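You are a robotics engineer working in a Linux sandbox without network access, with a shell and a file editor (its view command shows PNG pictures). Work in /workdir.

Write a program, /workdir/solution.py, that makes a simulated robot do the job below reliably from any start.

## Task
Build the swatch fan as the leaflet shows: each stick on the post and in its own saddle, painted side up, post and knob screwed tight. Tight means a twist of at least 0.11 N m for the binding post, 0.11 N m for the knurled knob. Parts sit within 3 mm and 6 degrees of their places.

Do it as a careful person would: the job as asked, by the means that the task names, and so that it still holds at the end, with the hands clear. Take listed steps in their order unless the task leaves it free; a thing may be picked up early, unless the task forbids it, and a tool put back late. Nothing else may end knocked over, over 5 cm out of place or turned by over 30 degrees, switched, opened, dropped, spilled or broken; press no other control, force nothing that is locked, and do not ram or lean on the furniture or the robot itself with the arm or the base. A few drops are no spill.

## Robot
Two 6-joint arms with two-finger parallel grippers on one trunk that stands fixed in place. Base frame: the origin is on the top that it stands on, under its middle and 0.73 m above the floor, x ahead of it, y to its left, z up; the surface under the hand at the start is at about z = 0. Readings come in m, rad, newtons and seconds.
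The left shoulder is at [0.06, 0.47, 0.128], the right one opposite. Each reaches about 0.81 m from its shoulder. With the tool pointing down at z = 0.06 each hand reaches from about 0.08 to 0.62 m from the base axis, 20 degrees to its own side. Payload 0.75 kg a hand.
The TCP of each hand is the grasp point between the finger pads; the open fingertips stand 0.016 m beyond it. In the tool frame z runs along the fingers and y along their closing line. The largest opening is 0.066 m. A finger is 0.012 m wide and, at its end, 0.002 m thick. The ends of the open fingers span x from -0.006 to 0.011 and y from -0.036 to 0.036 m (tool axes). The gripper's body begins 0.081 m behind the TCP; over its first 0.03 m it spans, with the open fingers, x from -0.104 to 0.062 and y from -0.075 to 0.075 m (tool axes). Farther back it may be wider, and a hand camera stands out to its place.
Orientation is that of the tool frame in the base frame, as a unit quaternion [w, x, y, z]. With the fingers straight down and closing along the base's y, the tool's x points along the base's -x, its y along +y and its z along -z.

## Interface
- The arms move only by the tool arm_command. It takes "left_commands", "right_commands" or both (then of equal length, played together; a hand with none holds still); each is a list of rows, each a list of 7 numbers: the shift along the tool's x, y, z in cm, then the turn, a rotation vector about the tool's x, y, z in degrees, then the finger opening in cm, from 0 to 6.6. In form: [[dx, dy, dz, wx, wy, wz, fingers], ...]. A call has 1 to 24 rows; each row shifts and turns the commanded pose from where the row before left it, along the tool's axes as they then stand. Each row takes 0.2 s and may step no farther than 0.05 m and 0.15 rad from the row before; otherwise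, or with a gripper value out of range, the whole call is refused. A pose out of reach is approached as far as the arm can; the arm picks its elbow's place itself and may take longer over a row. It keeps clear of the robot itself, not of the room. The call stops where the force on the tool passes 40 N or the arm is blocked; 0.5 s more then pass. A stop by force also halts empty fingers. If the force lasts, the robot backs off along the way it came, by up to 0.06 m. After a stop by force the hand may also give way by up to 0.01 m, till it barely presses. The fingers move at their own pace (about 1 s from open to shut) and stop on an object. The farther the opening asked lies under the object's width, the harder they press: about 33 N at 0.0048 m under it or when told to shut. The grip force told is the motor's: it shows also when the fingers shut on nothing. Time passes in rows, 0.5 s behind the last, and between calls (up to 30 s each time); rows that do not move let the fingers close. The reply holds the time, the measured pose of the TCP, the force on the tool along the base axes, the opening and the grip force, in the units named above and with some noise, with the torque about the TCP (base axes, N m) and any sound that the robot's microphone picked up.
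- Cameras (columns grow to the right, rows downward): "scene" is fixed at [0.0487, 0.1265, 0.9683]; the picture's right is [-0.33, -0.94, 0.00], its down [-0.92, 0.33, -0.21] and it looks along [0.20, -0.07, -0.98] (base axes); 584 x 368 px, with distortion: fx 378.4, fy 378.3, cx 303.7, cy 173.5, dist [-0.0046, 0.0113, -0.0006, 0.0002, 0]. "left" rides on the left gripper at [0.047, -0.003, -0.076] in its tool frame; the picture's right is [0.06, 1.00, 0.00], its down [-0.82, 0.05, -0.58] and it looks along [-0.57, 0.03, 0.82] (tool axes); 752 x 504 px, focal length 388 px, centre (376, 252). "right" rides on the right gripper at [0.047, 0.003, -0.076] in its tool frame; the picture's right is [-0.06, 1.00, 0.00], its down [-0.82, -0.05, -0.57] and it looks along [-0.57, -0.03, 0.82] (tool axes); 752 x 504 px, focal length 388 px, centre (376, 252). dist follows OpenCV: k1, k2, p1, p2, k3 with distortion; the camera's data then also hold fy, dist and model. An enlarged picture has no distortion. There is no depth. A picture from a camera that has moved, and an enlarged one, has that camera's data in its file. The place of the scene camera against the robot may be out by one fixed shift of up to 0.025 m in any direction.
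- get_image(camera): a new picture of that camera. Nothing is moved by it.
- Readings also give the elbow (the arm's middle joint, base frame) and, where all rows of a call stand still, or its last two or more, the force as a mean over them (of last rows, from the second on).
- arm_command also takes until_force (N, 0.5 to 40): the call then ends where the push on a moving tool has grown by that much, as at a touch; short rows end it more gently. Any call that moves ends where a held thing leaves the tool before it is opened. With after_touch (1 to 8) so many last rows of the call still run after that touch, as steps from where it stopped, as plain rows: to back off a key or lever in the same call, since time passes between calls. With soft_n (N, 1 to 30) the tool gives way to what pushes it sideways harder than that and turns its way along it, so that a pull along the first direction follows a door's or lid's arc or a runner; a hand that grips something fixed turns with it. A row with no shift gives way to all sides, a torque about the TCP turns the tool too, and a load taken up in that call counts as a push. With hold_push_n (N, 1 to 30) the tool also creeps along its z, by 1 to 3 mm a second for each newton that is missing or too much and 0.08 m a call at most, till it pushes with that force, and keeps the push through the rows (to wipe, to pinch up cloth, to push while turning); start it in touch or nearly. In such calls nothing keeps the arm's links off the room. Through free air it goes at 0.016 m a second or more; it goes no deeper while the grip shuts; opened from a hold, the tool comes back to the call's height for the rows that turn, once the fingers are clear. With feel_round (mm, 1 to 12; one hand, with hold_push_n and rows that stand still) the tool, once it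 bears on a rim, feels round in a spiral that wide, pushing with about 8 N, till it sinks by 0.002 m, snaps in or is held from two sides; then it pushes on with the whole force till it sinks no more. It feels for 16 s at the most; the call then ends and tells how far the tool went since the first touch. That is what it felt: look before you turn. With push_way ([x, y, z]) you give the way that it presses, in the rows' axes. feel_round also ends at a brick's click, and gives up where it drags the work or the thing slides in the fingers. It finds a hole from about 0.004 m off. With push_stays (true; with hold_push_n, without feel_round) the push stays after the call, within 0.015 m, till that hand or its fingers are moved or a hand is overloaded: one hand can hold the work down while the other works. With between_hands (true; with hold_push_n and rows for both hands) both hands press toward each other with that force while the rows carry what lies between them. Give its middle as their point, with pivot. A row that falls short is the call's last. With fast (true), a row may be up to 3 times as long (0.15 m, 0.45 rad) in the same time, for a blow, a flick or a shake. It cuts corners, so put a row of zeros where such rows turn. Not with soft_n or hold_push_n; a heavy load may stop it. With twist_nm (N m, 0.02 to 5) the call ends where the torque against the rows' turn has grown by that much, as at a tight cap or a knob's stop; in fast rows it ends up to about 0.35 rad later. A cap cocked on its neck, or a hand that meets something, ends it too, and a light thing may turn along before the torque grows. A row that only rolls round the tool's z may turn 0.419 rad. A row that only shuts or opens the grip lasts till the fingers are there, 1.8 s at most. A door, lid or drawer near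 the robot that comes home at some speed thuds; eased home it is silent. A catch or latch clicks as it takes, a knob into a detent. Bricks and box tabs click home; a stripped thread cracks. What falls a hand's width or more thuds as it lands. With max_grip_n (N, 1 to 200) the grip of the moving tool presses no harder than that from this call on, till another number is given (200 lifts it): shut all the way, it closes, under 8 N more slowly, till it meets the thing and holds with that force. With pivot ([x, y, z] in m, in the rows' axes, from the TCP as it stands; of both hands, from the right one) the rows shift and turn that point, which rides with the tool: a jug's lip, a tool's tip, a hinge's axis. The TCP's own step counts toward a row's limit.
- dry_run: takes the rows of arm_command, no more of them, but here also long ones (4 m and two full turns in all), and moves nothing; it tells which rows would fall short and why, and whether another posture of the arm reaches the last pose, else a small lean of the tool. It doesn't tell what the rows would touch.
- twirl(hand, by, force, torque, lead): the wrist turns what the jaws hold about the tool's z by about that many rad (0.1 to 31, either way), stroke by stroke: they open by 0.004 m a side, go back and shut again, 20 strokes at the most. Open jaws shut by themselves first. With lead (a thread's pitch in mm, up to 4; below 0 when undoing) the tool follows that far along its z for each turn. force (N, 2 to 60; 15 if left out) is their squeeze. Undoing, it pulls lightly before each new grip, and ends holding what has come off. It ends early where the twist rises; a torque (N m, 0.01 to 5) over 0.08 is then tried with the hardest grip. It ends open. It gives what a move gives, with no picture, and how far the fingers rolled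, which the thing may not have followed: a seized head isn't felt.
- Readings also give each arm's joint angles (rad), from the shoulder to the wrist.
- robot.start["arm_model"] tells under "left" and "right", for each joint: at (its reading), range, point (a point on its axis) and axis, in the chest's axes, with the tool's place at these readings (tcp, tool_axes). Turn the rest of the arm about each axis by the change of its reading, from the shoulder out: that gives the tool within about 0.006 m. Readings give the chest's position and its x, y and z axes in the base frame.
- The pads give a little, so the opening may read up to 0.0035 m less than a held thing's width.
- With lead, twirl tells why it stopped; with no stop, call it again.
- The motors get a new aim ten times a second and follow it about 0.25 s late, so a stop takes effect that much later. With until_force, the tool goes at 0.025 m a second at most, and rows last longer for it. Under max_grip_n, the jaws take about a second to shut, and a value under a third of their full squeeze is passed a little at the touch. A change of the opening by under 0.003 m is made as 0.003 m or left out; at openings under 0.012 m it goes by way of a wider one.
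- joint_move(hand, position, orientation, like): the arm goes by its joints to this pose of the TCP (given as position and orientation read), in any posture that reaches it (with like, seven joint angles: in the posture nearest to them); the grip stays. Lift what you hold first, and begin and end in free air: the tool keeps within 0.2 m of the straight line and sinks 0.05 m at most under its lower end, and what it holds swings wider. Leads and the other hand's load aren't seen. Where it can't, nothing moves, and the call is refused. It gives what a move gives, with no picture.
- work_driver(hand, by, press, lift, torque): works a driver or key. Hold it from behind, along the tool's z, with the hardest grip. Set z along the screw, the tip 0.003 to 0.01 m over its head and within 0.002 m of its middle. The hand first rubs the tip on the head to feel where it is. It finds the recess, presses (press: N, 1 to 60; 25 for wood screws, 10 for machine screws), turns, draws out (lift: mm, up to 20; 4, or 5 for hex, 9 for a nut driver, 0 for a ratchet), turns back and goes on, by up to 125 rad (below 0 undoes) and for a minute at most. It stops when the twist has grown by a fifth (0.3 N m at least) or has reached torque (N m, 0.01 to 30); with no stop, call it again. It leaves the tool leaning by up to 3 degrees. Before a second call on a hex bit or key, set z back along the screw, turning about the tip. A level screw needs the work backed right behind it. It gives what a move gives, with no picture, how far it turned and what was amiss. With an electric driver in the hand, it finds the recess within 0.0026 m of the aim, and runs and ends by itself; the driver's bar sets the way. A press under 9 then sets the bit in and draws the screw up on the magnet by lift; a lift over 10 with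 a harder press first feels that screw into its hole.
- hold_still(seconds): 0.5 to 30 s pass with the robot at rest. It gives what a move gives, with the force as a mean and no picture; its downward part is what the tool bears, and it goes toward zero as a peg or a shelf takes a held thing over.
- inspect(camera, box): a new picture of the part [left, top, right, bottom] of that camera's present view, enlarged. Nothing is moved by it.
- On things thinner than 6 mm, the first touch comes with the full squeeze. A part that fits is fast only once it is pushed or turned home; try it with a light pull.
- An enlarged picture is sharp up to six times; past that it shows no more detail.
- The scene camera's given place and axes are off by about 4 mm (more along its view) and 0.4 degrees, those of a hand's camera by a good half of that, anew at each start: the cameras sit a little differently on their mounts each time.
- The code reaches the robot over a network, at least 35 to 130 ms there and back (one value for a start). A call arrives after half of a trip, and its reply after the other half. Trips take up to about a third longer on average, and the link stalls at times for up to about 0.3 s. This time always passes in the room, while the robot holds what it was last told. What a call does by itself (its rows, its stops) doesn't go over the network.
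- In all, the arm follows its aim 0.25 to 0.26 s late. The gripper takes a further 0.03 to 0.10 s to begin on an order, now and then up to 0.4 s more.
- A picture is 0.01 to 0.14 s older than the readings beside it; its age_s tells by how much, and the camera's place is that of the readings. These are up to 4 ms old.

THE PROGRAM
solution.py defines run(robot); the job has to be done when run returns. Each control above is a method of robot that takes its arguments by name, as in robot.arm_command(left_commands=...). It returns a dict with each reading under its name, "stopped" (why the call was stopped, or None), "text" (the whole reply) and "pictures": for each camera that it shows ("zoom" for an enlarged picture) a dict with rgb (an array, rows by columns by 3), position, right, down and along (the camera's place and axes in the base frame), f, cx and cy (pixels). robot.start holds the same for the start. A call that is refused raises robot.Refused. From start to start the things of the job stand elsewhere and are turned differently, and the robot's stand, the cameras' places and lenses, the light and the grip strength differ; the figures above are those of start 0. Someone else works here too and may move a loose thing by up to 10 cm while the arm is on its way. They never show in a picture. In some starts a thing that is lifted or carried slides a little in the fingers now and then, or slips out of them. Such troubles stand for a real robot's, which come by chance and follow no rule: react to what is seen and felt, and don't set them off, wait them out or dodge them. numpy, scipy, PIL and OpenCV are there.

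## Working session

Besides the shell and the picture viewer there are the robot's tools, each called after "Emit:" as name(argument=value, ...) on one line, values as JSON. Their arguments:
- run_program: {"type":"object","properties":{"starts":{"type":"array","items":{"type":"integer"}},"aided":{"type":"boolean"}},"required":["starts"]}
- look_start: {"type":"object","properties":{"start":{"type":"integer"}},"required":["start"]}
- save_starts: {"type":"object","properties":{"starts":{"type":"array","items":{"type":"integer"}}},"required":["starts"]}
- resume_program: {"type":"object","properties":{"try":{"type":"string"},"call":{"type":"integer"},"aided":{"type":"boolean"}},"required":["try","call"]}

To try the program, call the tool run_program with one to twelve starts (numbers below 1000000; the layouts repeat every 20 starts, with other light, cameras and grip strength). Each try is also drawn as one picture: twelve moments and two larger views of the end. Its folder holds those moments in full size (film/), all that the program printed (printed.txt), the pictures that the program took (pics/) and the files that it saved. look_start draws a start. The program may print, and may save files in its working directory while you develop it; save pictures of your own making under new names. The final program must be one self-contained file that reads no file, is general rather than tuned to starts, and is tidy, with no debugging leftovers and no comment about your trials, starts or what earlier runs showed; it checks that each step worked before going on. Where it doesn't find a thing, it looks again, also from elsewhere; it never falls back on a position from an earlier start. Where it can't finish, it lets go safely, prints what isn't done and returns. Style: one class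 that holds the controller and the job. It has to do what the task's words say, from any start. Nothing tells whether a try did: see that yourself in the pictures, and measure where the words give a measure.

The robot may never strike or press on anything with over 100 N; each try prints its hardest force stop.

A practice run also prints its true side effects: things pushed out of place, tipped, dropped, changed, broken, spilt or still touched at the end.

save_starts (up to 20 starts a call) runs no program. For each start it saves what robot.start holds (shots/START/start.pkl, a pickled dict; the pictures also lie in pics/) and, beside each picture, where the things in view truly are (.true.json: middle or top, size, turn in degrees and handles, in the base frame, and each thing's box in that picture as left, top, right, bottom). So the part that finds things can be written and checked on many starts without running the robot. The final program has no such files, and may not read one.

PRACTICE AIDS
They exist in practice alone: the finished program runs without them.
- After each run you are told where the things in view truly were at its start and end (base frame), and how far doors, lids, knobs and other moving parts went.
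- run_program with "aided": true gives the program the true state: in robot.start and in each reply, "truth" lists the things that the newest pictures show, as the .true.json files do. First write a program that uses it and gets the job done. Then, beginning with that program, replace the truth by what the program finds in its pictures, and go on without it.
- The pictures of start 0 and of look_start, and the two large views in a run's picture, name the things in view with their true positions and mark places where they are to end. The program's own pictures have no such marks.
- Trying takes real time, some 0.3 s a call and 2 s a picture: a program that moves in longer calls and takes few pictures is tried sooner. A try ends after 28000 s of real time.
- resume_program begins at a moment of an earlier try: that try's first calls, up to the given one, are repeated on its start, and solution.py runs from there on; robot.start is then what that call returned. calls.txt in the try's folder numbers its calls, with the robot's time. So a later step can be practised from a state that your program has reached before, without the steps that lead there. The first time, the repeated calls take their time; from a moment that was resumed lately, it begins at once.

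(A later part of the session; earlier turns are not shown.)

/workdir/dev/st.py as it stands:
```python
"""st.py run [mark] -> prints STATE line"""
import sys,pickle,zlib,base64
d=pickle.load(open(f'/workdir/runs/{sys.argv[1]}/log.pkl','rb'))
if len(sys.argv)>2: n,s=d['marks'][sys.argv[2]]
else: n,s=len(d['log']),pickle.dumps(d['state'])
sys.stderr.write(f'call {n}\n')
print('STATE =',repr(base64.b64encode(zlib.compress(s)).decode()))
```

```bash
cd /workdir/dev; ls -la; wc -l p*.py; cat mk.sh
```

```text
total 14724
drwxr-xr-x 2 agent agent    4096 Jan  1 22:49 .
drwxr-xr-x 8 agent agent    4096 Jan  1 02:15 ..
-rw-r--r-- 1 agent agent 1191349 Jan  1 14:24 cand.pkl
-rw-r--r-- 1 agent agent     654 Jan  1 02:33 cl.py
-rw-r--r-- 1 agent agent  100235 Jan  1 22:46 core.py
-rw-r--r-- 1 agent agent   66158 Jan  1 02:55 db.pkl
-rw-r--r-- 1 agent agent    3173 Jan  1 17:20 dl.py
-rw-r--r-- 1 agent agent    1559 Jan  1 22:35 drops.pkl
-rw-r--r-- 1 agent agent     341 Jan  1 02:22 e1.py
-rw-r--r-- 1 agent agent     452 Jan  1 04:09 e10.py
-rw-r--r-- 1 agent agent    1246 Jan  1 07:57 e11.py
-rw-r--r-- 1 agent agent     915 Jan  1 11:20 e12.py
-rw-r--r-- 1 agent agent     703 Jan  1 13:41 e13.py
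-rw-r--r-- 1 agent agent     543 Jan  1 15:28 e14.py
-rw-r--r-- 1 agent agent     845 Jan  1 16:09 e15.py
-rw-r--r-- 1 agent agent     951 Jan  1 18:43 e16.py
-rw-r--r-- 1 agent agent    1113 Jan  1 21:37 e17.py
-rw-r--r-- 1 agent agent    1004 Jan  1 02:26 e2.py
-rw-r--r-- 1 agent agent    1617 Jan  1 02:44 e3.py
-rw-r--r-- 1 agent agent     654 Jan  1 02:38 e4.py
-rw-r--r-- 1 agent agent     369 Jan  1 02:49 e5.py
-rw-r--r-- 1 agent agent     260 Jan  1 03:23 e6.py
-rw-r--r-- 1 agent agent    1041 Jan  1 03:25 e7.py
-rw-r--r-- 1 agent agent    1399 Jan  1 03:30 e8.py
-rw-r--r-- 1 agent agent    1583 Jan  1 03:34 e9.py
-rw-r--r-- 1 agent agent     151 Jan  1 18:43 ed.py
-rw-r--r-- 1 agent agent 6251806 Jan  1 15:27 face.pkl
-rw-r--r-- 1 agent agent     146 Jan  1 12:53 full.py
-rw-r--r-- 1 agent agent    4296 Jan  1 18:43 harness.py
-rw-r--r-- 1 agent agent   49952 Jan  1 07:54 ins.pkl
-rwxr-xr-x 1 agent agent     312 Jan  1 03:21 mk.sh
-rwxr-xr-x 1 agent agent     311 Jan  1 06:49 o.sh
-rw-r--r-- 1 agent agent    4688 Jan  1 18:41 p1_geom.py
-rw-r--r-- 1 agent agent    6696 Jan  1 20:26 p1b_shapes.py
-rw-r--r-- 1 agent agent    6696 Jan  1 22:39 p1b_v6.py
-rw-r--r-- 1 agent agent   13767 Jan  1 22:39 p2_vis.py
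-rw-r--r-- 1 agent agent   13296 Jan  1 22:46 p2b_find.py
-rw-r--r-- 1 agent agent   10049 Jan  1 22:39 p2b_v6.py
-rw-r--r-- 1 agent agent    6100 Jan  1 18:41 p3_arm.py
-rw-r--r-- 1 agent agent   17757 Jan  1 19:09 p4_job.py
-rw-r--r-- 1 agent agent   16435 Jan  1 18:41 p4_v5.py
-rw-r--r-- 1 agent agent   33635 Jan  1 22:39 p5_build.py
-rw-r--r-- 1 agent agent   21647 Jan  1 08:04 p5_old.py
-rw-r--r-- 1 agent agent   25169 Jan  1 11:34 p5_v2.py
-rw-r--r-- 1 agent agent   29182 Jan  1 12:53 p5_v3.py
-rw-r--r-- 1 agent agent   32116 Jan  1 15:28 p5_v4.py
-rw-r--r-- 1 agent agent   32445 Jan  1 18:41 p5_v5.py
-rw-r--r-- 1 agent agent   33618 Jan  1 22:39 p5_v6.py
-rw-r--r-- 1 agent agent 6322114 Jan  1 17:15 poses.pkl
-rw-r--r-- 1 agent agent    3362 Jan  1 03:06 posts.pkl
-rw-r--r-- 1 agent agent  125389 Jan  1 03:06 scan.pkl
-rw-r--r-- 1 agent agent     856 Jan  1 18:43 sf.py
-rw-r--r-- 1 agent agent     518 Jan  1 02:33 sh.py
-rw-r--r-- 1 agent agent   77197 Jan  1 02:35 sight.pkl
-rw-r--r-- 1 agent agent     335 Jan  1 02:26 st.py
-rw-r--r-- 1 agent agent   78101 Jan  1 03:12 sticks.pkl
-rw-r--r-- 1 agent agent     906 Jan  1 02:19 t1.py
-rw-r--r-- 1 agent agent    1127 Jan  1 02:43 t10.py
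-rw-r--r-- 1 agent agent    1495 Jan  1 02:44 t11.py
-rw-r--r-- 1 agent agent     196 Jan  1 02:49 t12.py
-rw-r--r-- 1 agent agent    1464 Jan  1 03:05 t13.py
-rw-r--r-- 1 agent agent     832 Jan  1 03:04 t14.py
-rw-r--r-- 1 agent agent     860 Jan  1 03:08 t15.py
-rw-r--r-- 1 agent agent     890 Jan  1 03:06 t16.py
-rw-r--r-- 1 agent agent     810 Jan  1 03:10 t17.py
-rw-r--r-- 1 agent agent    2407 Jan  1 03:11 t18.py
-rw-r--r-- 1 agent agent    1322 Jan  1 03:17 t19.py
-rw-r--r-- 1 agent agent     366 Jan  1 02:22 t2.py
-rw-r--r-- 1 agent agent     933 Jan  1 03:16 t20.py
-rw-r--r-- 1 agent agent     878 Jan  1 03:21 t21.py
-rw-r--r-- 1 agent agent     448 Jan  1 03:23 t22.py
-rw-r--r-- 1 agent agent    1107 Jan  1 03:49 t23.py
-rw-r--r-- 1 agent agent     858 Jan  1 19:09 t24.py
-rw-r--r-- 1 agent agent     773 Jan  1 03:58 t25.py
-rw-r--r-- 1 agent agent     858 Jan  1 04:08 t26.py
-rw-r--r-- 1 agent agent    1246 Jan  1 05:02 t27.py
-rw-r--r-- 1 agent agent     717 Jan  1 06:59 t28.py
-rw-r--r-- 1 agent agent    1571 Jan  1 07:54 t29.py
-rw-r--r-- 1 agent agent     128 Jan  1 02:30 t3.py
-rw-r--r-- 1 agent agent    1235 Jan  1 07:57 t30.py
-rw-r--r-- 1 agent agent     689 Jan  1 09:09 t31.py
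-rw-r--r-- 1 agent agent     768 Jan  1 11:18 t32.py
-rw-r--r-- 1 agent agent     190 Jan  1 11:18 t33.py
-rw-r--r-- 1 agent agent     406 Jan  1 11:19 t34.py
-rw-r--r-- 1 agent agent     292 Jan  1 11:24 t35.py
-rw-r--r-- 1 agent agent    3812 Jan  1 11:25 t36.py
-rw-r--r-- 1 agent agent    1283 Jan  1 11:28 t37.py
-rw-r--r-- 1 agent agent     468 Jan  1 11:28 t37b.py
-rw-r--r-- 1 agent agent    1010 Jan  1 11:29 t38.py
-rw-r--r-- 1 agent agent     959 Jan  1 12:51 t39.py
-rw-r--r-- 1 agent agent    2409 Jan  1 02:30 t4.py
-rw-r--r-- 1 agent agent     707 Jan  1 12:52 t40.py
-rw-r--r-- 1 agent agent    1794 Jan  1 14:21 t41.py
-rw-r--r-- 1 agent agent    1289 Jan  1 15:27 t42.py
-rw-r--r-- 1 agent agent    1083 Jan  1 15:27 t43.py
-rw-r--r-- 1 agent agent     884 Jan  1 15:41 t44.py
-rw-r--r-- 1 agent agent     766 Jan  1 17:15 t45.py
-rw-r--r-- 1 agent agent     962 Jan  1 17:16 t46.py
-rw-r--r-- 1 agent agent    1108 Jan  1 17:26 t47.py
-rw-r--r-- 1 agent agent     995 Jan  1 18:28 t48.py
-rw-r--r-- 1 agent agent    2006 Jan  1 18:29 t49.py
-rw-r--r-- 1 agent agent    2211 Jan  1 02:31 t5.py
-rw-r--r-- 1 agent agent     460 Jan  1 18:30 t50.py
-rw-r--r-- 1 agent agent     702 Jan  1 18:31 t51.py
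-rw-r--r-- 1 agent agent    2343 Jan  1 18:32 t52.py
-rw-r--r-- 1 agent agent     889 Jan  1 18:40 t53.py
-rw-r--r-- 1 agent agent     547 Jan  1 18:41 t54.py
-rw-r--r-- 1 agent agent     521 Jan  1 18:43 t55.py
-rw-r--r-- 1 agent agent     686 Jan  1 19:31 t56.py
-rw-r--r-- 1 agent agent     389 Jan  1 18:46 t57.py
-rw-r--r-- 1 agent agent    1188 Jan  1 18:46 t58.py
-rw-r--r-- 1 agent agent     553 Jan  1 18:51 t59.py
-rw-r--r-- 1 agent agent     685 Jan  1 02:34 t6.py
-rw-r--r-- 1 agent agent    2085 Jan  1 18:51 t60.py
-rw-r--r-- 1 agent agent    1151 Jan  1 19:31 t61.py
-rw-r--r-- 1 agent agent     721 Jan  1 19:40 t62.py
-rw-r--r-- 1 agent agent     868 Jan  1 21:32 t63.py
-rw-r--r-- 1 agent agent    1014 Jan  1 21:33 t64.py
-rw-r--r-- 1 agent agent    1041 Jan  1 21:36 t65.py
-rw-r--r-- 1 agent agent    1076 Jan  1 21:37 t66.py
-rw-r--r-- 1 agent agent     972 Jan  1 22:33 t67.py
-rw-r--r-- 1 agent agent    1546 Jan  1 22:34 t68.py
-rw-r--r-- 1 agent agent    1320 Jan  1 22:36 t69.py
-rw-r--r-- 1 agent agent    1782 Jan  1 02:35 t7.py
-rw-r--r-- 1 agent agent     519 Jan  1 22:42 t70.py
-rw-r--r-- 1 agent agent     596 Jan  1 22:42 t71.py
-rw-r--r-- 1 agent agent     502 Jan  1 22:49 t72.py
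-rw-r--r-- 1 agent agent    2217 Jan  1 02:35 t8.py
-rw-r--r-- 1 agent agent     569 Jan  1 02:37 t9.py
-rw-r--r-- 1 agent agent   10086 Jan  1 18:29 tall.pkl
-rw-r--r-- 1 agent agent     497 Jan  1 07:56 tr.py
-rw-r--r-- 1 agent agent     544 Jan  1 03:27 tx.py
   139 p1_geom.py
   127 p1b_shapes.py
   127 p1b_v6.py
   269 p2_vis.py
   236 p2b_find.py
   182 p2b_v6.py
   106 p3_arm.py
   328 p4_job.py
   308 p4_v5.py
   594 p5_build.py
   395 p5_old.py
   459 p5_v2.py
   517 p5_v3.py
   572 p5_v4.py
   576 p5_v5.py
   594 p5_v6.py
  5529 total
#!/bin/bash
cd /workdir/dev; cat p1_geom.py p1b_shapes.py p2_vis.py p2b_find.py p3_arm.py p4_job.py p5_build.py harness.py > core.py
(cat core.py; if [ -n "$2" ]; then python st.py $2 $3; else echo "STATE = None"; fi; cat $1) > ../solution.py; python -c "compile(open('/workdir/solution.py').read(),'s','exec')"
```

```bash
cd /workdir/dev; cat p5_build.py
```

```text
    # -------------------------------------------------------------- what is where

    def fan_shape(self):
        """The stand with all that has been built on it."""
        return STAND + [solid for name in self.built for solid in placed(*FAN[name])]

    def columns(self, without=None, later=False):
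        """Upright cylinders (x, y, top, radius) round the robot, the leaflets, the fan and the other loose parts.

        With later, they stand as they will when the turn of the part that is left out has come."""
        columns = [TRUNK, *self.leaflets, (*self.stand[:2, 3], STUD_TOP, 0.003)]
        columns += [(*apply(self.stand, (x, y, PLATE_TOP)), r) for x, y, r in ((0.02, 0, 0.05), (0, 0.06, 0.028), (0, -0.06, 0.028))]
        columns += [(*arm.points[0, :2], *size) for arm in self.arms for size in ((0.05, 0.115), (0.25, 0.07))]
        columns += [(*apply(self.stand @ saddle, (0.078, 0, 0.007)), 0.01) for saddle in SADDLES]
        if without in NAILS and self.loose[without].T[2, 3] < 10 * MM:
            columns += self.ledges
        parts = {name: (part.shape, part.T) for name, part in self.loose.items() if name != without}
        for name in list(FAN)[:list(FAN).index(without)] if later else self.built:
            parts[name] = FAN[name][0], self.stand @ FAN[name][1]
        return np.vstack([columns, *(columns_round(shape, T) for shape, T in parts.values())])

    def find_stand(self, views):
        """Check that the stand is where it was, and search for it if it is not."""
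        sight = confirm(views, self.fan_shape(), self.stand, 8 * MM)
        if sight.score < 0.45:
            guesses = scan(table_map(views, PLATE_TOP, 4 * MM), STAND[:1], np.arange(0, 360, 6) * DEG, 8)
            sight = max([sight] + [confirm(views, self.fan_shape(), T, 15 * MM) for T in guesses], key=lambda s: s.score)
        if sight.score > 0.4 and norm(local_step(self.stand, sight.T) * (1, 1, 0, 0, 0, 0.1)) > 4 * MM:
            self.stand = at(*sight.T[:2, 3], 0, yaw_of(sight.T))

    def find_loose_parts(self, plan, views):
        """Search for the loose parts; any that is not found may still be where it last lay."""
        names, before = [name for name in FAN if name not in self.built], self.loose
        fitted = [self.stand @ FAN[name][1] for name in self.built if name in NAILS]
        self.loose = find_sticks(views, [name for name in names if name in NAILS], fitted, self.last_taken)
        self.loose.update(find_small_parts(plan, views, names, self.columns()[:, :3], self.last_taken))
        for name in before.keys() - self.loose.keys():
            sight = confirm(views, before[name].shape, before[name].T, 6 * MM)
            if sight.score > 0.4:
                self.loose[name] = sight
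        for part in self.loose.values():
            del part.views

    def take_stock(self, views):
        """Find the stand, the parts that are still loose, and whatever else takes up room on the table."""
        self.find_stand(views)
        plan = table_map(views, 11 * MM, 2 * MM)
        self.find_loose_parts(plan, views)
        self.must_survey = False
        known = self.columns()
        self.marks = plan.points[::2, ::2, :2][plan.odd[::2, ::2] > 0.2]
        crowded = plan.points[::6, ::6, :2][cv2.GaussianBlur(plan.odd, (0, 0), 5)[::6, ::6] > 0.2]
        self.clutter = [(*spot, 0.12, 0) for spot in crowded if (norm(spot - known[:, :2]) - known[:, 3]).min() > 28 * MM]
        print('stock', {n: (p.T[:3, 3] * 1e3).round().tolist() + [round(yaw_of(p.T) / DEG), round(float(p.score), 2)] + ['rim'] * (p.shape is WHEELS.get(n)) for n, p in self.loose.items()})  #D

    def survey_if_need_be(self):
        if self.must_survey:
            self.take_stock([self.view_of(*shot) for arm in self.arms for shot in self.shots_from(arm, self.survey_poses(arm))])

    # -------------------------------------------------------------- choosing how to move a part

    def merit(self, arm, T, opening, columns):
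        """How well the arm can work at T and just above it: up to 20, and minus infinity if it cannot."""
        if gap(T[:3, 3], self.stand[:3, 3]) < 0.02:
            columns = columns[norm(columns[:, :2] - self.stand[:2, 3]) > 0.07]
        room = room_for_hand(T, opening, columns)
        q = posture_for(arm, T) if room > 0 else None
        raised = None if q is None else posture_for(arm, at(z=HOVER) @ T, q)
        if raised is None:
            return -np.inf
        room = min(room, 0.02 + room_for_hand(T, opening, np.array([TRUNK, *self.clutter])))
        ease = np.array([raised[2] - STRAIGHTEST_ELBOW, q[4] - STRAIGHTEST_WRIST, *np.minimum(q - arm.limits[:, 0], arm.limits[:, 1] - q)])
        strain = np.maximum(12 - ease / DEG, 0).sum() + 0.5 * abs(q[5]) + 2 * max(165 - gap(T[:3, 3], arm.points[0]) / MM, 0)
        snags = sum(norm(local_step(T, snag) * (1, 1, 0.3, 0.06, 0.06, 0.06)) < 0.035 for snag in arm.snags)
        return min(room / MM, 20) - strain - 15 * snags - self.chance.uniform(0, 1)

    def best_of(self, arm, poses, grip, opening, columns):
        merits = [self.merit(arm, T @ grip, opening, columns) for T in poses]
        return max(merits), poses[np.argmax(merits)]

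    def plan(self, name, grips, places, later=False, squeeze=0.0):
        """The best arm, grip and place for moving a loose part; the merit is that of both ends together.

        With squeeze the fingers open less and may push that far against what lies beside the part."""
        part, columns = self.loose[name], self.columns(name, later)
        columns[columns[:, 2] < 0.03, 3] -= squeeze
        spare = max(JAW_ROOM - 3 * squeeze, 4 * MM)
        plan = SimpleNamespace(merit=-np.inf, name=name, shape=part.shape)
        for arm in self.arms if places else []:
            for drawback, grip in grips:
                width = width_in(part.shape, grip)
                taking, source = self.best_of(arm, all_turns(part.shape, part.T), grip, width + spare, columns)
                if taking + 20 - drawback > plan.merit:
                    putting, place = self.best_of(arm, places, grip, width + spare, columns)
                    if taking + putting - drawback > plan.merit:
                        vars(plan).update(merit=taking + putting - drawback, arm=arm, grip=grip, source=source, place=place,
                                          width=width, opening=width + spare)
        print('plan', name, plan.merit > -np.inf and (plan.arm.name, round(plan.merit, 1), 'lean', round(np.arctan2(plan.grip[0, 2], -plan.grip[2, 2]) / DEG), 'place', (plan.place[:3, 3] * 1e3).round(), round(yaw_of(plan.place @ plan.grip @ FINGERS_DOWN) / DEG), 'from', round(yaw_of(plan.source @ plan.grip @ FINGERS_DOWN) / DEG)))  #D
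        return plan

    def next_step(self, name, shape, T):
        """The grips (each with its drawback) and the places for the step that this part needs next."""
        if shape is LYING_POST:
            return ([(0, pinch(45 * MM, -35 * DEG, 0.8 * MM)), (3, pinch(45 * MM, -28 * DEG, 0.8 * MM))],
                    [at(z=1 * MM) @ spot @ pitched(6 * DEG) @ inverse(LYING) for spot in self.handy_places(name, POST)])
        seat = self.stand @ FAN[name][1]
        if shape is STICK:
            seat[2, 3] = max(seat[2, 3] + 5 * MM, 45 * MM)
            return stick_grips(on_rest(T)), [seat]
        return round_grips((0, 15, 30)) if shape is COLLAR else [(0, SCREW_GRIP)], all_turns(shape, seat)

    def free_places(self, name, shape, count=10):
        """Poses on the bare table, near the stand and well apart, in which a part of this shape has room."""
        grid = np.dstack(np.meshgrid(np.arange(0.05, 0.51, 0.005), np.arange(-0.41, 0.41, 0.005), indexing="ij"))
        room = cKDTree(self.marks).query(grid)[0]
        for x, y, _, radius in [*self.columns(name), *self.columns(name, later=True), *self.ledges]:
            room = np.minimum(room, norm(grid - (x, y)) - radius)
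        room = np.pad(room[3:-3, 3:-3], 3)
        half = 64 * MM if shape is STICK else 34 * MM if shape is LYING_POST else 0
        yaws = np.arange(0, 360, 20 if half else 360) * DEG
        axes = np.linspace(-half, half, 13)[:, None] * np.c_[np.cos(yaws), np.sin(yaws)][:, None]
        room = np.dstack([np.min([np.roll(room, shift, (0, 1)) for shift in np.round(-axis / 0.005).astype(int)], 0)
                          for axis in axes])
        fits = room > (18 if shape is STICK else 26) * MM
        liking = np.minimum(room.max(2), 0.045) - norm(grid - self.stand[:2, 3]) / 10
        spots, places = [], []
        for cell in sorted(map(tuple, np.argwhere(fits.any(2))), key=lambda cell: -liking[cell]):
            if len(spots) < count and all(norm(grid[cell] - spot) > 0.045 for spot in spots):
                spots.append(grid[cell])
                places += [at(*grid[cell], 0, yaw) @ at(-half) for yaw in yaws[fits[cell]]]
        return places

    def handy_places(self, name, shape):
        """Free places from which one of the arms could do the part's next step."""
        grips, places = self.next_step(name, shape, np.eye(4))
        columns, opening = self.columns(name, later=True), width_in(shape, grips[0][1]) + JAW_ROOM
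        able = [(self.best_of(arm, places, grip, opening, columns)[0] - drawback, arm, grip)
                for arm in self.arms for drawback, grip in grips if places]
        able = sorted(able, key=lambda option: -option[0])[:3]
        return [T for place in self.free_places(name, shape)
                if any(putting + self.merit(arm, T @ grip, opening, columns) > GOOD_PLAN + 4
                       for putting, arm, grip in able if putting > 0 for T in all_turns(shape, place))
                for T in all_turns(shape, place)]

    def plan_relay(self, name, places, must):
        """Plan to put a part down in one of these places; if it must be, squeeze the fingers in to take it."""
        part = self.loose[name]
        if part.shape is LYING_POST:
            grips = [(abs(lean) / 10, pinch(38 * MM, lean * DEG, 0.8 * MM, yaw)) for lean in (0, -20, 20, -35, 35) for yaw in (0, np.pi)]
        elif part.shape is STICK:
            grips = stick_grips(on_rest(part.T)) + stick_grips(False, places=(30, 55, 75))
        else:
            grips = round_grips((0, 15, 30, 45))
        for squeeze in (0, 1.5, 3, 6):
            plan = self.plan(name, grips, places, squeeze=squeeze * MM)
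            if plan.merit > -np.inf or not must:
                break
        return plan

    # -------------------------------------------------------------- taking and putting down

    def locate(self, plan, T, off_by):
        """Look at the part that is expected at T, and give its pose."""
        view = plan.view = self.look(plan.arm)
        fit = fit_loose(view, plan.shape, T, off_by)
        print(' locate', plan.name, round(fit.score, 2), fit.count, local_step(T, fit.T) / U6, fit.doubt[:3] / MM, 'z', round(fit.T[2, 3] / MM, 1))  #D
        REC.log[-1]['fits'] = [('lying' if plan.shape is LYING_POST else 'wheel' + plan.name if plan.shape is WHEELS.get(plan.name) else plan.name, fit.T)]  #D
        if fit.score < (0.4 if plan.name in WHEELS else 0.3):
            raise Setback(f"the {plan.name} is not where it was")
        if plan.shape is STICK and in_sight(view, project(view, apply(fit.T, NAIL_POINTS))).all():
            unlike = dict(zip(NAILS, misfits(view, fit.T)))
            print('  colour', round(unlike[plan.name], 2), min(unlike, key=unlike.get), round(min(unlike.values()), 2))  #D
            if unlike[plan.name] > min(unlike.values()) + 0.2:
                raise Setback(f"another stick lies where the {plan.name} one was")
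        return fit.T

    def approach(self, plan):
        """Bring the hand to just above its grip, looking at the part on the way; gives the part's pose."""
        self.go(plan.arm, at(z=HOVER) @ plan.source @ plan.grip)
        T = self.locate(plan, plan.source, 12 * MM)
        self.line(plan.arm, at(z=20 * MM) @ T @ plan.grip)
        return self.locate(plan, T, 3 * MM)

    def take(self, plan):
        """Pick the part up as planned, and note in the plan where it lay and how it is held."""
        arm, T, self.last_taken = plan.arm, self.approach(plan), plan.name
        self.jaws(arm, plan.opening)
        if lowest_corner(T @ plan.grip) < 7 * MM:
            self.line(arm, at(z=7 * MM) @ T @ plan.grip)
            self.touch_down(arm, at(z=-9 * MM) @ T @ plan.grip)
            print(' table at', round(lowest_corner(arm.hand) * 1e3, 1), 'seen', round(T[2, 3] * 1e3, 1))  #D
            T = at(z=lowest_corner(arm.hand) + max(lowest_corner(plan.grip), 0) - lowest_corner(T @ plan.grip)) @ T
        self.line(arm, T @ plan.grip, pace=0.01)
        self.settle(arm, T @ plan.grip, 1.0 * MM)
        if plan.shape is STICK and T[2, 3] < 5 * MM:
            self.line(arm, at(z=-1.5 * MM) @ T @ plan.grip, pace=0.002)     # keep the fingertips on the table
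        self.jaws(arm, 0)
        print(' gripped', plan.name, arm.opening, local_step(T @ plan.grip, arm.hand) / U6)  #D
        if arm.opening < 2 * MM:                                            # something may have held the fingers up
            self.ledges += [(*apply(arm.hand, tip)[:2], 4 * MM, 4 * MM) for tip in both_fingers(FINGERTIP[:3, 3], plan.opening)]
        self.check_grip(plan)
        askew = local_step(inverse(plan.grip), inverse(arm.hand) @ T) * (1, 0, 1, 0, 1, plan.shape is STICK)
        plan.source, plan.held, self.carried = T, nudged(inverse(plan.grip), askew), plan
        on_post = gap(T[:3, 3], self.stand[:3, 3]) < 6 * MM
        self.line(arm, at(z=POST_TOP + 5 * MM - T[2, 3] if on_post else 25 * MM) @ arm.hand, pace=0.003 if on_post else 0.01)

    @staticmethod
    def check_grip(plan):
        if not -4 * MM < plan.arm.opening - plan.width < 2 * MM:
            raise Setback(f"the {plan.name} is not between the fingers")

    def let_go(self, plan):
        self.jaws(plan.arm, plan.opening)
        self.line(plan.arm, at(z=HOVER / 2) @ plan.arm.hand)
        self.jaws(plan.arm, OPEN)

    def set_down(self, plan):
        """Put the held part on the table at the planned place and draw back; gives its pose."""
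        arm = plan.arm
        grip = plan.place @ inverse(plan.held)
        self.go(arm, at(z=15 * MM) @ grip)
        if arm.opening < 2 * MM:
            raise Setback(f"the {plan.name} has slipped out")
        self.touch_down(arm, at(z=-8 * MM) @ grip)
        print(' set down', base_step(grip, arm.hand) / U6)  #D
        rest, self.carried = arm.hand @ plan.held, None
        self.jaws(arm, plan.opening)
        if plan.name == "post":
            self.jaws(arm, 50 * MM)
        self.line(arm, at(z=0.02) @ arm.hand @ at(z=-0.03 if plan.name == "post" else 0))
        self.rise(arm)
        self.jaws(arm, OPEN)
        return rest

    def relay(self, plan):
        """Move a loose part to another place on the table."""
        if plan.merit == -np.inf:
            raise Setback(f"the {plan.name} is out of reach")
< truncated lines 240-309 >
... one picture; gives the part's offset from the line it is to go down."""
        self.check_grip(plan)
        view = self.look(plan.arm)
        part = fit_held(view, plan.shape, plan.arm.hand @ plan.held)
        slid = local_step(plan.arm.hand @ plan.held, part.T)  #D
        if part.score < 0.25:
            raise Setback(f"the {plan.name} has shifted in the fingers")
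        plan.stand = self.find_fan(view, plan.stand, off_by, placed(plan.shape, part.T))
        plan.held = inverse(plan.arm.hand) @ part.T
        REC.log[-1]['fits'] = [(plan.name, part.T), (list(self.built), plan.stand)]  #D
        print(' sight', plan.name, round(part.score, 2), 'slid', slid / U6, 'rel', local_step(plan.stand @ at(z=STUD_TOP if plan.shape is POST else POST_TOP, yaw=yaw_of(plan.line)), part.T) / U6)  #D
        return local_step(plan.stand @ plan.line, part.T)

    @staticmethod
    def lined_up(plan, height):
        """The tool's pose with the held part at this height on the line it is to go down."""
        return plan.stand @ at(z=height) @ plan.line @ inverse(plan.held)

    def ease_past(self, plan, edge, miss):
        """Get the held part past the edge at this height with light pushes, lifting it to aim anew if it catches."""
        arm, pushes, catches = plan.arm, 0, 0
        for _ in range(40):
            if norm(miss[:2]) < (1.3 if pushes else 0.8) * MM and miss[2] < edge + 7 * MM and pushes < 3:
                pushes += 1
                if plan.name in SCREWS:
                    plan.line = plan.line @ at(yaw=-0.2)
                self.line(arm, self.lined_up(plan, min(miss[2], edge - 1 * MM) - 3.5 * MM), pace=0.002)
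            else:
                if pushes:
                    self.line(arm, at(z=max(edge + 2 * MM - miss[2], 0)) @ arm.hand, pace=0.01)
                    plan.line[:2, 3] = min(0.25 * catches, 1) * MM * circle(1, 5)[2 * catches % 5]
                    pushes, catches = 0, catches + 1
                self.line(arm, self.lined_up(plan, edge + 2 * MM), pace=0.01)
                self.settle(arm, self.lined_up(plan, edge + 2 * MM))
            miss = self.observe(plan)
            past = norm(miss[:2]) < 1.6 * MM and miss[2] < edge - (1.7 if plan.shape is KNOB else 2.7) * MM
            if plan.name in SCREWS:
                self.mounted = plan if past else None
            if past and (plan.name not in SCREWS or pushes > 1 and norm(miss[3:5]) < 4 * DEG):
                return miss
        raise Setback(f"the {plan.name} does not go on")

    def lower_to_seat(self, plan):
        """Slide the held stick or collar down the post till the fingertips are just above the stack."""
        for _ in range(4):
            height = FAN[plan.name][1][2, 3] - min(0, lowest_corner(inverse(plan.held)))
            self.touch_down(plan.arm, self.lined_up(plan, height - 1 * MM), 15)
            miss = self.observe(plan)
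            if miss[2] < height + 3 * MM and abs(miss[5]) < 1 * DEG:
                return
        raise Setback(f"the {plan.name} does not go down to its place")

    def thread(self, plan):
        """Bring the held part over the stud or the post, and down as far as it goes without screwing."""
        plan.stand, plan.line = self.stand, at(yaw=yaw_of(inverse(self.stand) @ plan.place))
        tip = STUD_TOP if plan.shape is POST else POST_TOP
        self.go(plan.arm, self.lined_up(plan, max(tip + 12 * MM, 75 * MM)))
        miss = self.observe(plan, 10 * MM)
        if plan.shape is POST:
            self.line(plan.arm, self.lined_up(plan, tip + 12 * MM))
            miss = self.observe(plan)
        miss = self.ease_past(plan, tip, miss)
        if plan.name not in SCREWS:
            self.ease_past(plan, POST_LEDGE, miss)
            self.lower_to_seat(plan)
        self.carried, self.mounted = None, plan

    def regrip(self, plan):
        """Open, turn the wrist back and centre the fingers on the part that is being screwed."""
        arm = plan.arm
        self.jaws(arm, plan.opening)
        T = arm.hand @ inverse(SCREW_GRIP)
        if abs(T[2, :2]).max() > 2 * DEG:
            self.settle(arm, at(*T[:3, 3], yaw_of(T)) @ SCREW_GRIP, 1.0 * MM)
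        self.roll(arm, -STROKE_END, 0.41)
        T = at(*T[:3, 3], yaw_of(arm.hand @ inverse(SCREW_GRIP)))
        for _ in range(3):
            fit = fit_shape(self.look(arm), plan.shape, T, level(2 * MM, 2 * MM, 0.1 * DEG), 5 * MM)
            T, miss = fit.T, local_step(fit.T @ SCREW_GRIP, arm.hand)
            print('  regrip', round(fit.score, 2), miss / U6, (T[:3, 3] - self.stand[:3, 3]) / MM)  #D
            REC.log[-1]['fits'] = [(plan.name, fit.T)]  #D
            if fit.score < 0.22:
                raise Setback(f"the {plan.name} is not on its thread")
            if norm(miss[:3] * (1, 1, 0.5)) < 1.2 * MM:
                break
            self.settle(arm, at(*T[:3, 3], yaw_of(T)) @ SCREW_GRIP)

    def run_down(self, arm):
        """Turn on through the rest of a stroke; tells whether the twist rose on the way."""
        return any(self.roll(arm, goal, 0.15, LEAD, twist_nm=0.05) or arm.twist > 0.2 for goal in (0, STROKE_END))

    def turn_on(self, arm):
        """Turn on by a small step; gives the torque that the wrist then exerts."""
        self.roll(arm, arm.spin * arm.aim[5] + 0.05, 0.1)
        return arm.twist

    def screw(self, plan):
        """Turn the part down in strokes of the wrist, and from its seat on in small steps till it is tight."""
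        arm, seated = plan.arm, False
        self.reset_aim(arm)
        for _ in range(18):
            self.regrip(plan)
            friction = np.mean([self.turn_on(arm) for _ in range(7)][1:]) if seated else None
            self.jaws(arm, 0)
            self.check_grip(plan)
            twists = []
            while seated and len(twists) < 16:
                twists.append(self.turn_on(arm) - friction)
                if len(twists) >= 3 and np.mean(twists[-3:]) > TIGHT or len(twists) == 16 and np.mean(twists[-8:]) > JUST_TIGHT:
                    print('  tight', np.round(twists, 2))  #D
                    return
            if seated: print('  not tight', np.round(twists, 2))  #D
            seated = seated and np.mean(twists[-8:]) > 0.06 or self.run_down(arm)
        raise Setback(f"the {plan.name} does not get tight")

    def look_at_place(self, plan, stand):
        """Find the stand, and on it the part that should be near its place; gives the part's fit."""
        view, seat = self.look(plan.arm), FAN[plan.name][1]
        if plan.shape is not STICK:
            seat = seat @ at(yaw=yaw_of(inverse(stand) @ plan.arm.hand @ FINGERS_DOWN))
        turns = range(-16, 5, 4) if plan.name in SCREWS else (0,)
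        stand = self.find_fan(view, stand, 8 * MM, placed(plan.shape, stand @ seat), turns)
        self.stand = at(*stand[:2, 3], 0, yaw_of(stand))
        part = fit_held(view, plan.shape, stand @ seat)
        miss = local_step(stand @ seat, part.T)
        part.on_post = part.score > 0.25 and norm(miss[:2]) < 4 * MM
        part.upright = norm(miss[3:5]) < 8 * DEG
        part.in_place = (part.on_post and max(norm(miss[:2]), 0.75 * abs(miss[2])) < 2.2 * MM
                         and (plan.shape is not STICK or norm(miss[4:]) < 2.5 * DEG))
        REC.log[-1]['fits'] = [(plan.name, part.T), (list(self.built), stand)]  #D
        print(' place', plan.name, round(part.score, 2), miss / U6)  #D
        return part

    def finish(self, plan):
        """Screw the part on the post tight if it is a screw, let go, and see that it lies in its place."""
        stand = plan.stand
        if plan.name in SCREWS:
            self.screw(plan)
            stand = pose((*(plan.arm.hand @ inverse(SCREW_GRIP))[:2, 3] - stand[:2, 3], 0)) @ stand
        self.let_go(plan)
        if not self.look_at_place(plan, stand).in_place:
            raise Setback(f"the {plan.name} is not in its place")

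    def take_up_again(self, plan):
        """Go back to a part that was left on the stand; tells whether it could be finished there."""
        above = at(z=HOVER / 2) @ self.stand @ FAN[plan.name][1]
        above = self.best_of(plan.arm, all_turns(plan.shape, above), plan.grip, OPEN, self.columns(plan.name))[1]
        self.go(plan.arm, above @ plan.grip)
        part = self.look_at_place(plan, self.stand)
        if plan.name in SCREWS and part.on_post and part.upright:
            self.line(plan.arm, at(*part.T[:3, 3], yaw_of(part.T)) @ SCREW_GRIP, pace=0.01)
            plan.stand = self.stand
            self.finish(plan)
            return True
        if part.on_post:
            self.loose[plan.name] = SimpleNamespace(shape=plan.shape, T=part.T)
        return part.in_place and plan.name not in SCREWS

    def in_the_way(self, name, margin):
        """Whether a stick that is fitted before this part would come within the margin of it."""
        part, earlier = self.loose[name], list(FAN)[1:list(FAN).index(name)]
        own = np.array(columns_round(part.shape, part.T))[:, None]
        fan = np.array([column for other in earlier for column in columns_round(FAN[other][0], self.stand @ FAN[other][1])])
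        return bool(earlier) and (norm(own[..., :2] - fan[:, :2]) - own[..., 3] - fan[:, 3]).min() < margin

    def make_ready(self, name, early=False):
        """Move the part or set it upright till it can be brought to the stand; gives the plan for that, or None."""
        if self.loose[name].shape is WHEELS.get(name):
            self.topple(name)
        for _ in range(4):
            part = self.loose[name]
            plan = self.plan(name, *self.next_step(name, part.shape, part.T), later=True)
            if early and self.in_the_way(name, (3 if part.shape is STICK else 10) * MM):
                plan.merit = -np.inf
            relay = plan
            if plan.merit < GOOD_PLAN:
                relay = self.plan_relay(name, self.handy_places(name, part.shape), plan.merit == -np.inf and not early)
            if relay.merit > plan.merit + 6:
                self.relay(relay)
            elif plan.merit == -np.inf:
                return None
            elif part.shape is LYING_POST:
                self.take(plan)
                rest = self.set_down(plan) @ LYING
                part.shape, part.T = POST, at(*rest[:2, 3])
            else:
                return plan
        return None

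    def clear_the_way(self):
        """Move the parts that the growing fan would cover or hem in, while they can still be reached."""
        self.survey_if_need_be()
        for name in self.loose:
            if self.in_the_way(name, 45 * MM):
                self.make_ready(name, early=True)

    def fit(self, name):
        """Bring one part from the table to its place on the stand."""
        self.survey_if_need_be()
        if not (self.mounted and self.take_up_again(self.mounted)):
            self.mounted = None
            if name not in self.loose:
                raise Setback(f"the {name} is nowhere to be seen")
            if name in NAILS and self.lies_face_down(name):
                self.turn_over(name)
                if self.lies_face_down(name):
                    raise Setback(f"the {name} still lies painted side down")
            plan = self.make_ready(name)
            if plan is None:
                raise Setback(f"the {name} is out of reach")
            self.take(plan)
            self.thread(plan)
            mark(name + '_on')  #D
            self.finish(plan)
        self.mounted = None
        self.built.append(name)
        self.loose.pop(name, None)

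    def inspect_fan(self):
        """Look at the finished fan from above till each stick's nail has been seen in its place."""
        for arm in self.arms:
            for shot in self.shots_from(arm, self.survey_poses(arm)[:4]):
                view = self.view_of(*shot)
                stand = fit_shape(view, self.fan_shape(), self.stand, level(4 * MM, 4 * MM, 2 * DEG), 10 * MM).T
                print('inspect', np.array([misfits(view, stand @ FAN[name][1])[k] for k, name in enumerate(NAILS)]))  #D
                self.unseen = [name for k, name in enumerate(NAILS)
                               if name in self.unseen and misfits(view, stand @ FAN[name][1])[k] > 0.4]
                if not self.unseen:
                    return

    def recover(self):
        """Put back whatever is still in the fingers, and get both hands clear."""
        plan, self.carried, self.must_survey = self.carried, None, True
        for arm in self.arms:
            self.reset_aim(arm)
        if plan and not self.mounted and plan.arm.opening > 2 * MM:
            with suppress(*self.troubles):
                self.line(plan.arm, at(z=max(0, CLEAR_HEIGHT - 0.015 - plan.arm.hand[2, 3])) @ plan.arm.hand, pace=0.005)
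            try:
                self.set_down(SimpleNamespace(**{**vars(plan), "place": plan.source}))
            except self.troubles:
                with suppress(*self.troubles):
                    self.touch_down(plan.arm, at(z=-lowest_corner(plan.arm.hand)) @ plan.arm.hand)
        for arm in self.arms:
            with suppress(*self.troubles):
                self.jaws(arm, arm.opening + JAW_ROOM)
                self.rise(arm)
                self.jaws(arm, OPEN)

    def persist(self, step, *details):
        """Do a step; after a setback, let go and try again, after a second one another way. Tells whether it worked."""
        for attempt in range(ATTEMPTS):
            try:
                step(*details)
                mark(details[0] if step == self.fit else step.__name__)  #D
                return True
            except self.troubles as reason:
                print(f"Setback: {reason}")
                if not isinstance(reason, Setback): print(traceback.format_exc())  #D
                mark(f'{details[0] if step == self.fit else step.__name__}_fail{attempt}')  #D
                for arm in self.arms if attempt else ():
                    arm.snags.append(arm.hand)
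                self.recover()
        return False

    def build(self):
        """Fit the parts in their order, draw both hands back, and say what is not done."""
        if self.stand is not None or self.persist(self.calibrate):
            for name in FAN:
                REC.tag = name  #D
                if name in self.built: continue  #D
                if self.built == ["post"]:
                    self.persist(self.clear_the_way)
                if not self.persist(self.fit, name):
                    break
        missing = [name for name in FAN if name not in self.built]
        if not missing:
            self.persist(self.inspect_fan)
        for arm in self.arms:
            self.persist(self.park, arm)
        if missing:
            print("Not done; these parts are not fitted:", ", ".join(missing))
        elif self.unseen:
            print("Built, but these sticks were not seen in their places at the end:", ", ".join(self.unseen))
        else:
            print("The fan is built.")
```

```bash
cd /workdir/dev; sed -n 236,312p p5_build.py
```

```text
    def relay(self, plan):
        """Move a loose part to another place on the table."""
        if plan.merit == -np.inf:
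            raise Setback(f"the {plan.name} is out of reach")
        self.take(plan)
        rest = self.set_down(plan)
        self.loose[plan.name].T = at(*rest[:2, 3], 0, yaw_of(rest))

    def topple(self, name):
        """Tip a collar or knob that stands on its rim over onto its underside, with a rising push."""
        part = self.loose[name]
        plan = self.plan(name, [(0, pinch(17 * MM, 0, 11 * MM, yaw * DEG)) for yaw in range(0, 360, 30)], [part.T])
        if plan.merit == -np.inf:
            raise Setback(f"the {name} is out of reach")
        T = self.approach(plan)
        self.jaws(plan.arm, 0)
        for push in at(), at(-24 * MM, 0, 13 * MM):
            self.line(plan.arm, T @ push @ plan.grip, pace=0.003)
        self.rise(plan.arm)
        self.jaws(plan.arm, OPEN)
        part.shape, part.T = FAN[name][0], at(*apply(T, (-18 * MM, 0, 0))[:2])

    def lies_face_down(self, name):
        """Look at a stick from close above, if a hand can get there; tells whether two looks show its back."""
        part = self.loose[name]
        for _ in range(2):
            plan = self.plan(name, STICK_VIEWS, [part.T])
            if plan.merit < 0:
                return False
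            self.go(plan.arm, part.T @ plan.grip)
            part.T = self.locate(plan, part.T, 15 * MM)
            if not face_down(plan.view, part.T):
                return False
        return True

    def turn_over(self, name):
        """Move a stick to where a hand has room, stand it on its nail there, and lay it down on its other side."""
        part, columns = self.loose[name], self.columns(name)
        places = [part.T] * int(axis_of(part.T)[:, 2].max() < 5 * MM) + self.free_places(name, STICK, 16)
        merits = np.array([[min(self.merit(arm, T @ TURN_OVER[k], 30 * MM, columns) for k in (0, 3, 5, 8)) for T in places]
                           for arm in self.arms])
        arm = self.arms[merits.max(1).argmax()]
        good = [T for T, merit in zip(places, merits[merits.max(1).argmax()]) if merit > max(merits.max() - 8, 0)]
        print('turn', arm.name, len(good), np.sort(merits)[:, -4:].ravel())  #D
        if not any(T is part.T for T in good):
            self.relay(self.plan_relay(name, good, True))
        plan = SimpleNamespace(name=name, shape=STICK, arm=arm, grip=TURN_OVER[0], source=part.T, opening=30 * MM,
                               width=width_in(STICK, TURN_OVER[0]))
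        self.take(plan)
        for tool in TURN_OVER[1:4]:
            self.line(arm, plan.source @ tool)
        self.carried = None
        for tool in TURN_OVER[4:]:
            self.line(arm, plan.source @ tool, pace=0.006, max_grip_n=LIGHT_GRIP)
        self.let_go(plan)
        part.T = at(*apply(plan.source, (138 * MM, 0, 0))[:2], 0, yaw_of(plan.source) + np.pi)

    # -------------------------------------------------------------- building

    def find_fan(self, view, guess, off_by, screens, turns=(0,)):
        """The stand's pose in the picture; where it fits badly, it may have been turned or pushed."""
        def attempt(turn, reach):
            return fit_shape(view, self.fan_shape(), guess @ at(yaw=turn * DEG), [4 * MM] * 3 + [0.4 * DEG] * 2 + [2 * DEG], reach, screens)

        fan = best(attempt(turn, off_by) for turn in turns)
        if fan.score < 0.4:
            fan = best([fan] + [attempt(turn, 15 * MM) for turn in range(-12, 13, 4)])
        print('  fan', round(fan.score, 2), fan.count, local_step(guess, fan.T) / U6)  #D
        if fan.score < 0.3:
            raise Setback("the stand is not where it was")
        return fan.T

    def observe(self, plan, off_by=3 * MM):
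        """Find both the held part and the fan in one picture; gives the part's offset from the line it is to go down."""
        self.check_grip(plan)
        view = self.look(plan.arm)
        part = fit_held(view, plan.shape, plan.arm.hand @ plan.held)
```

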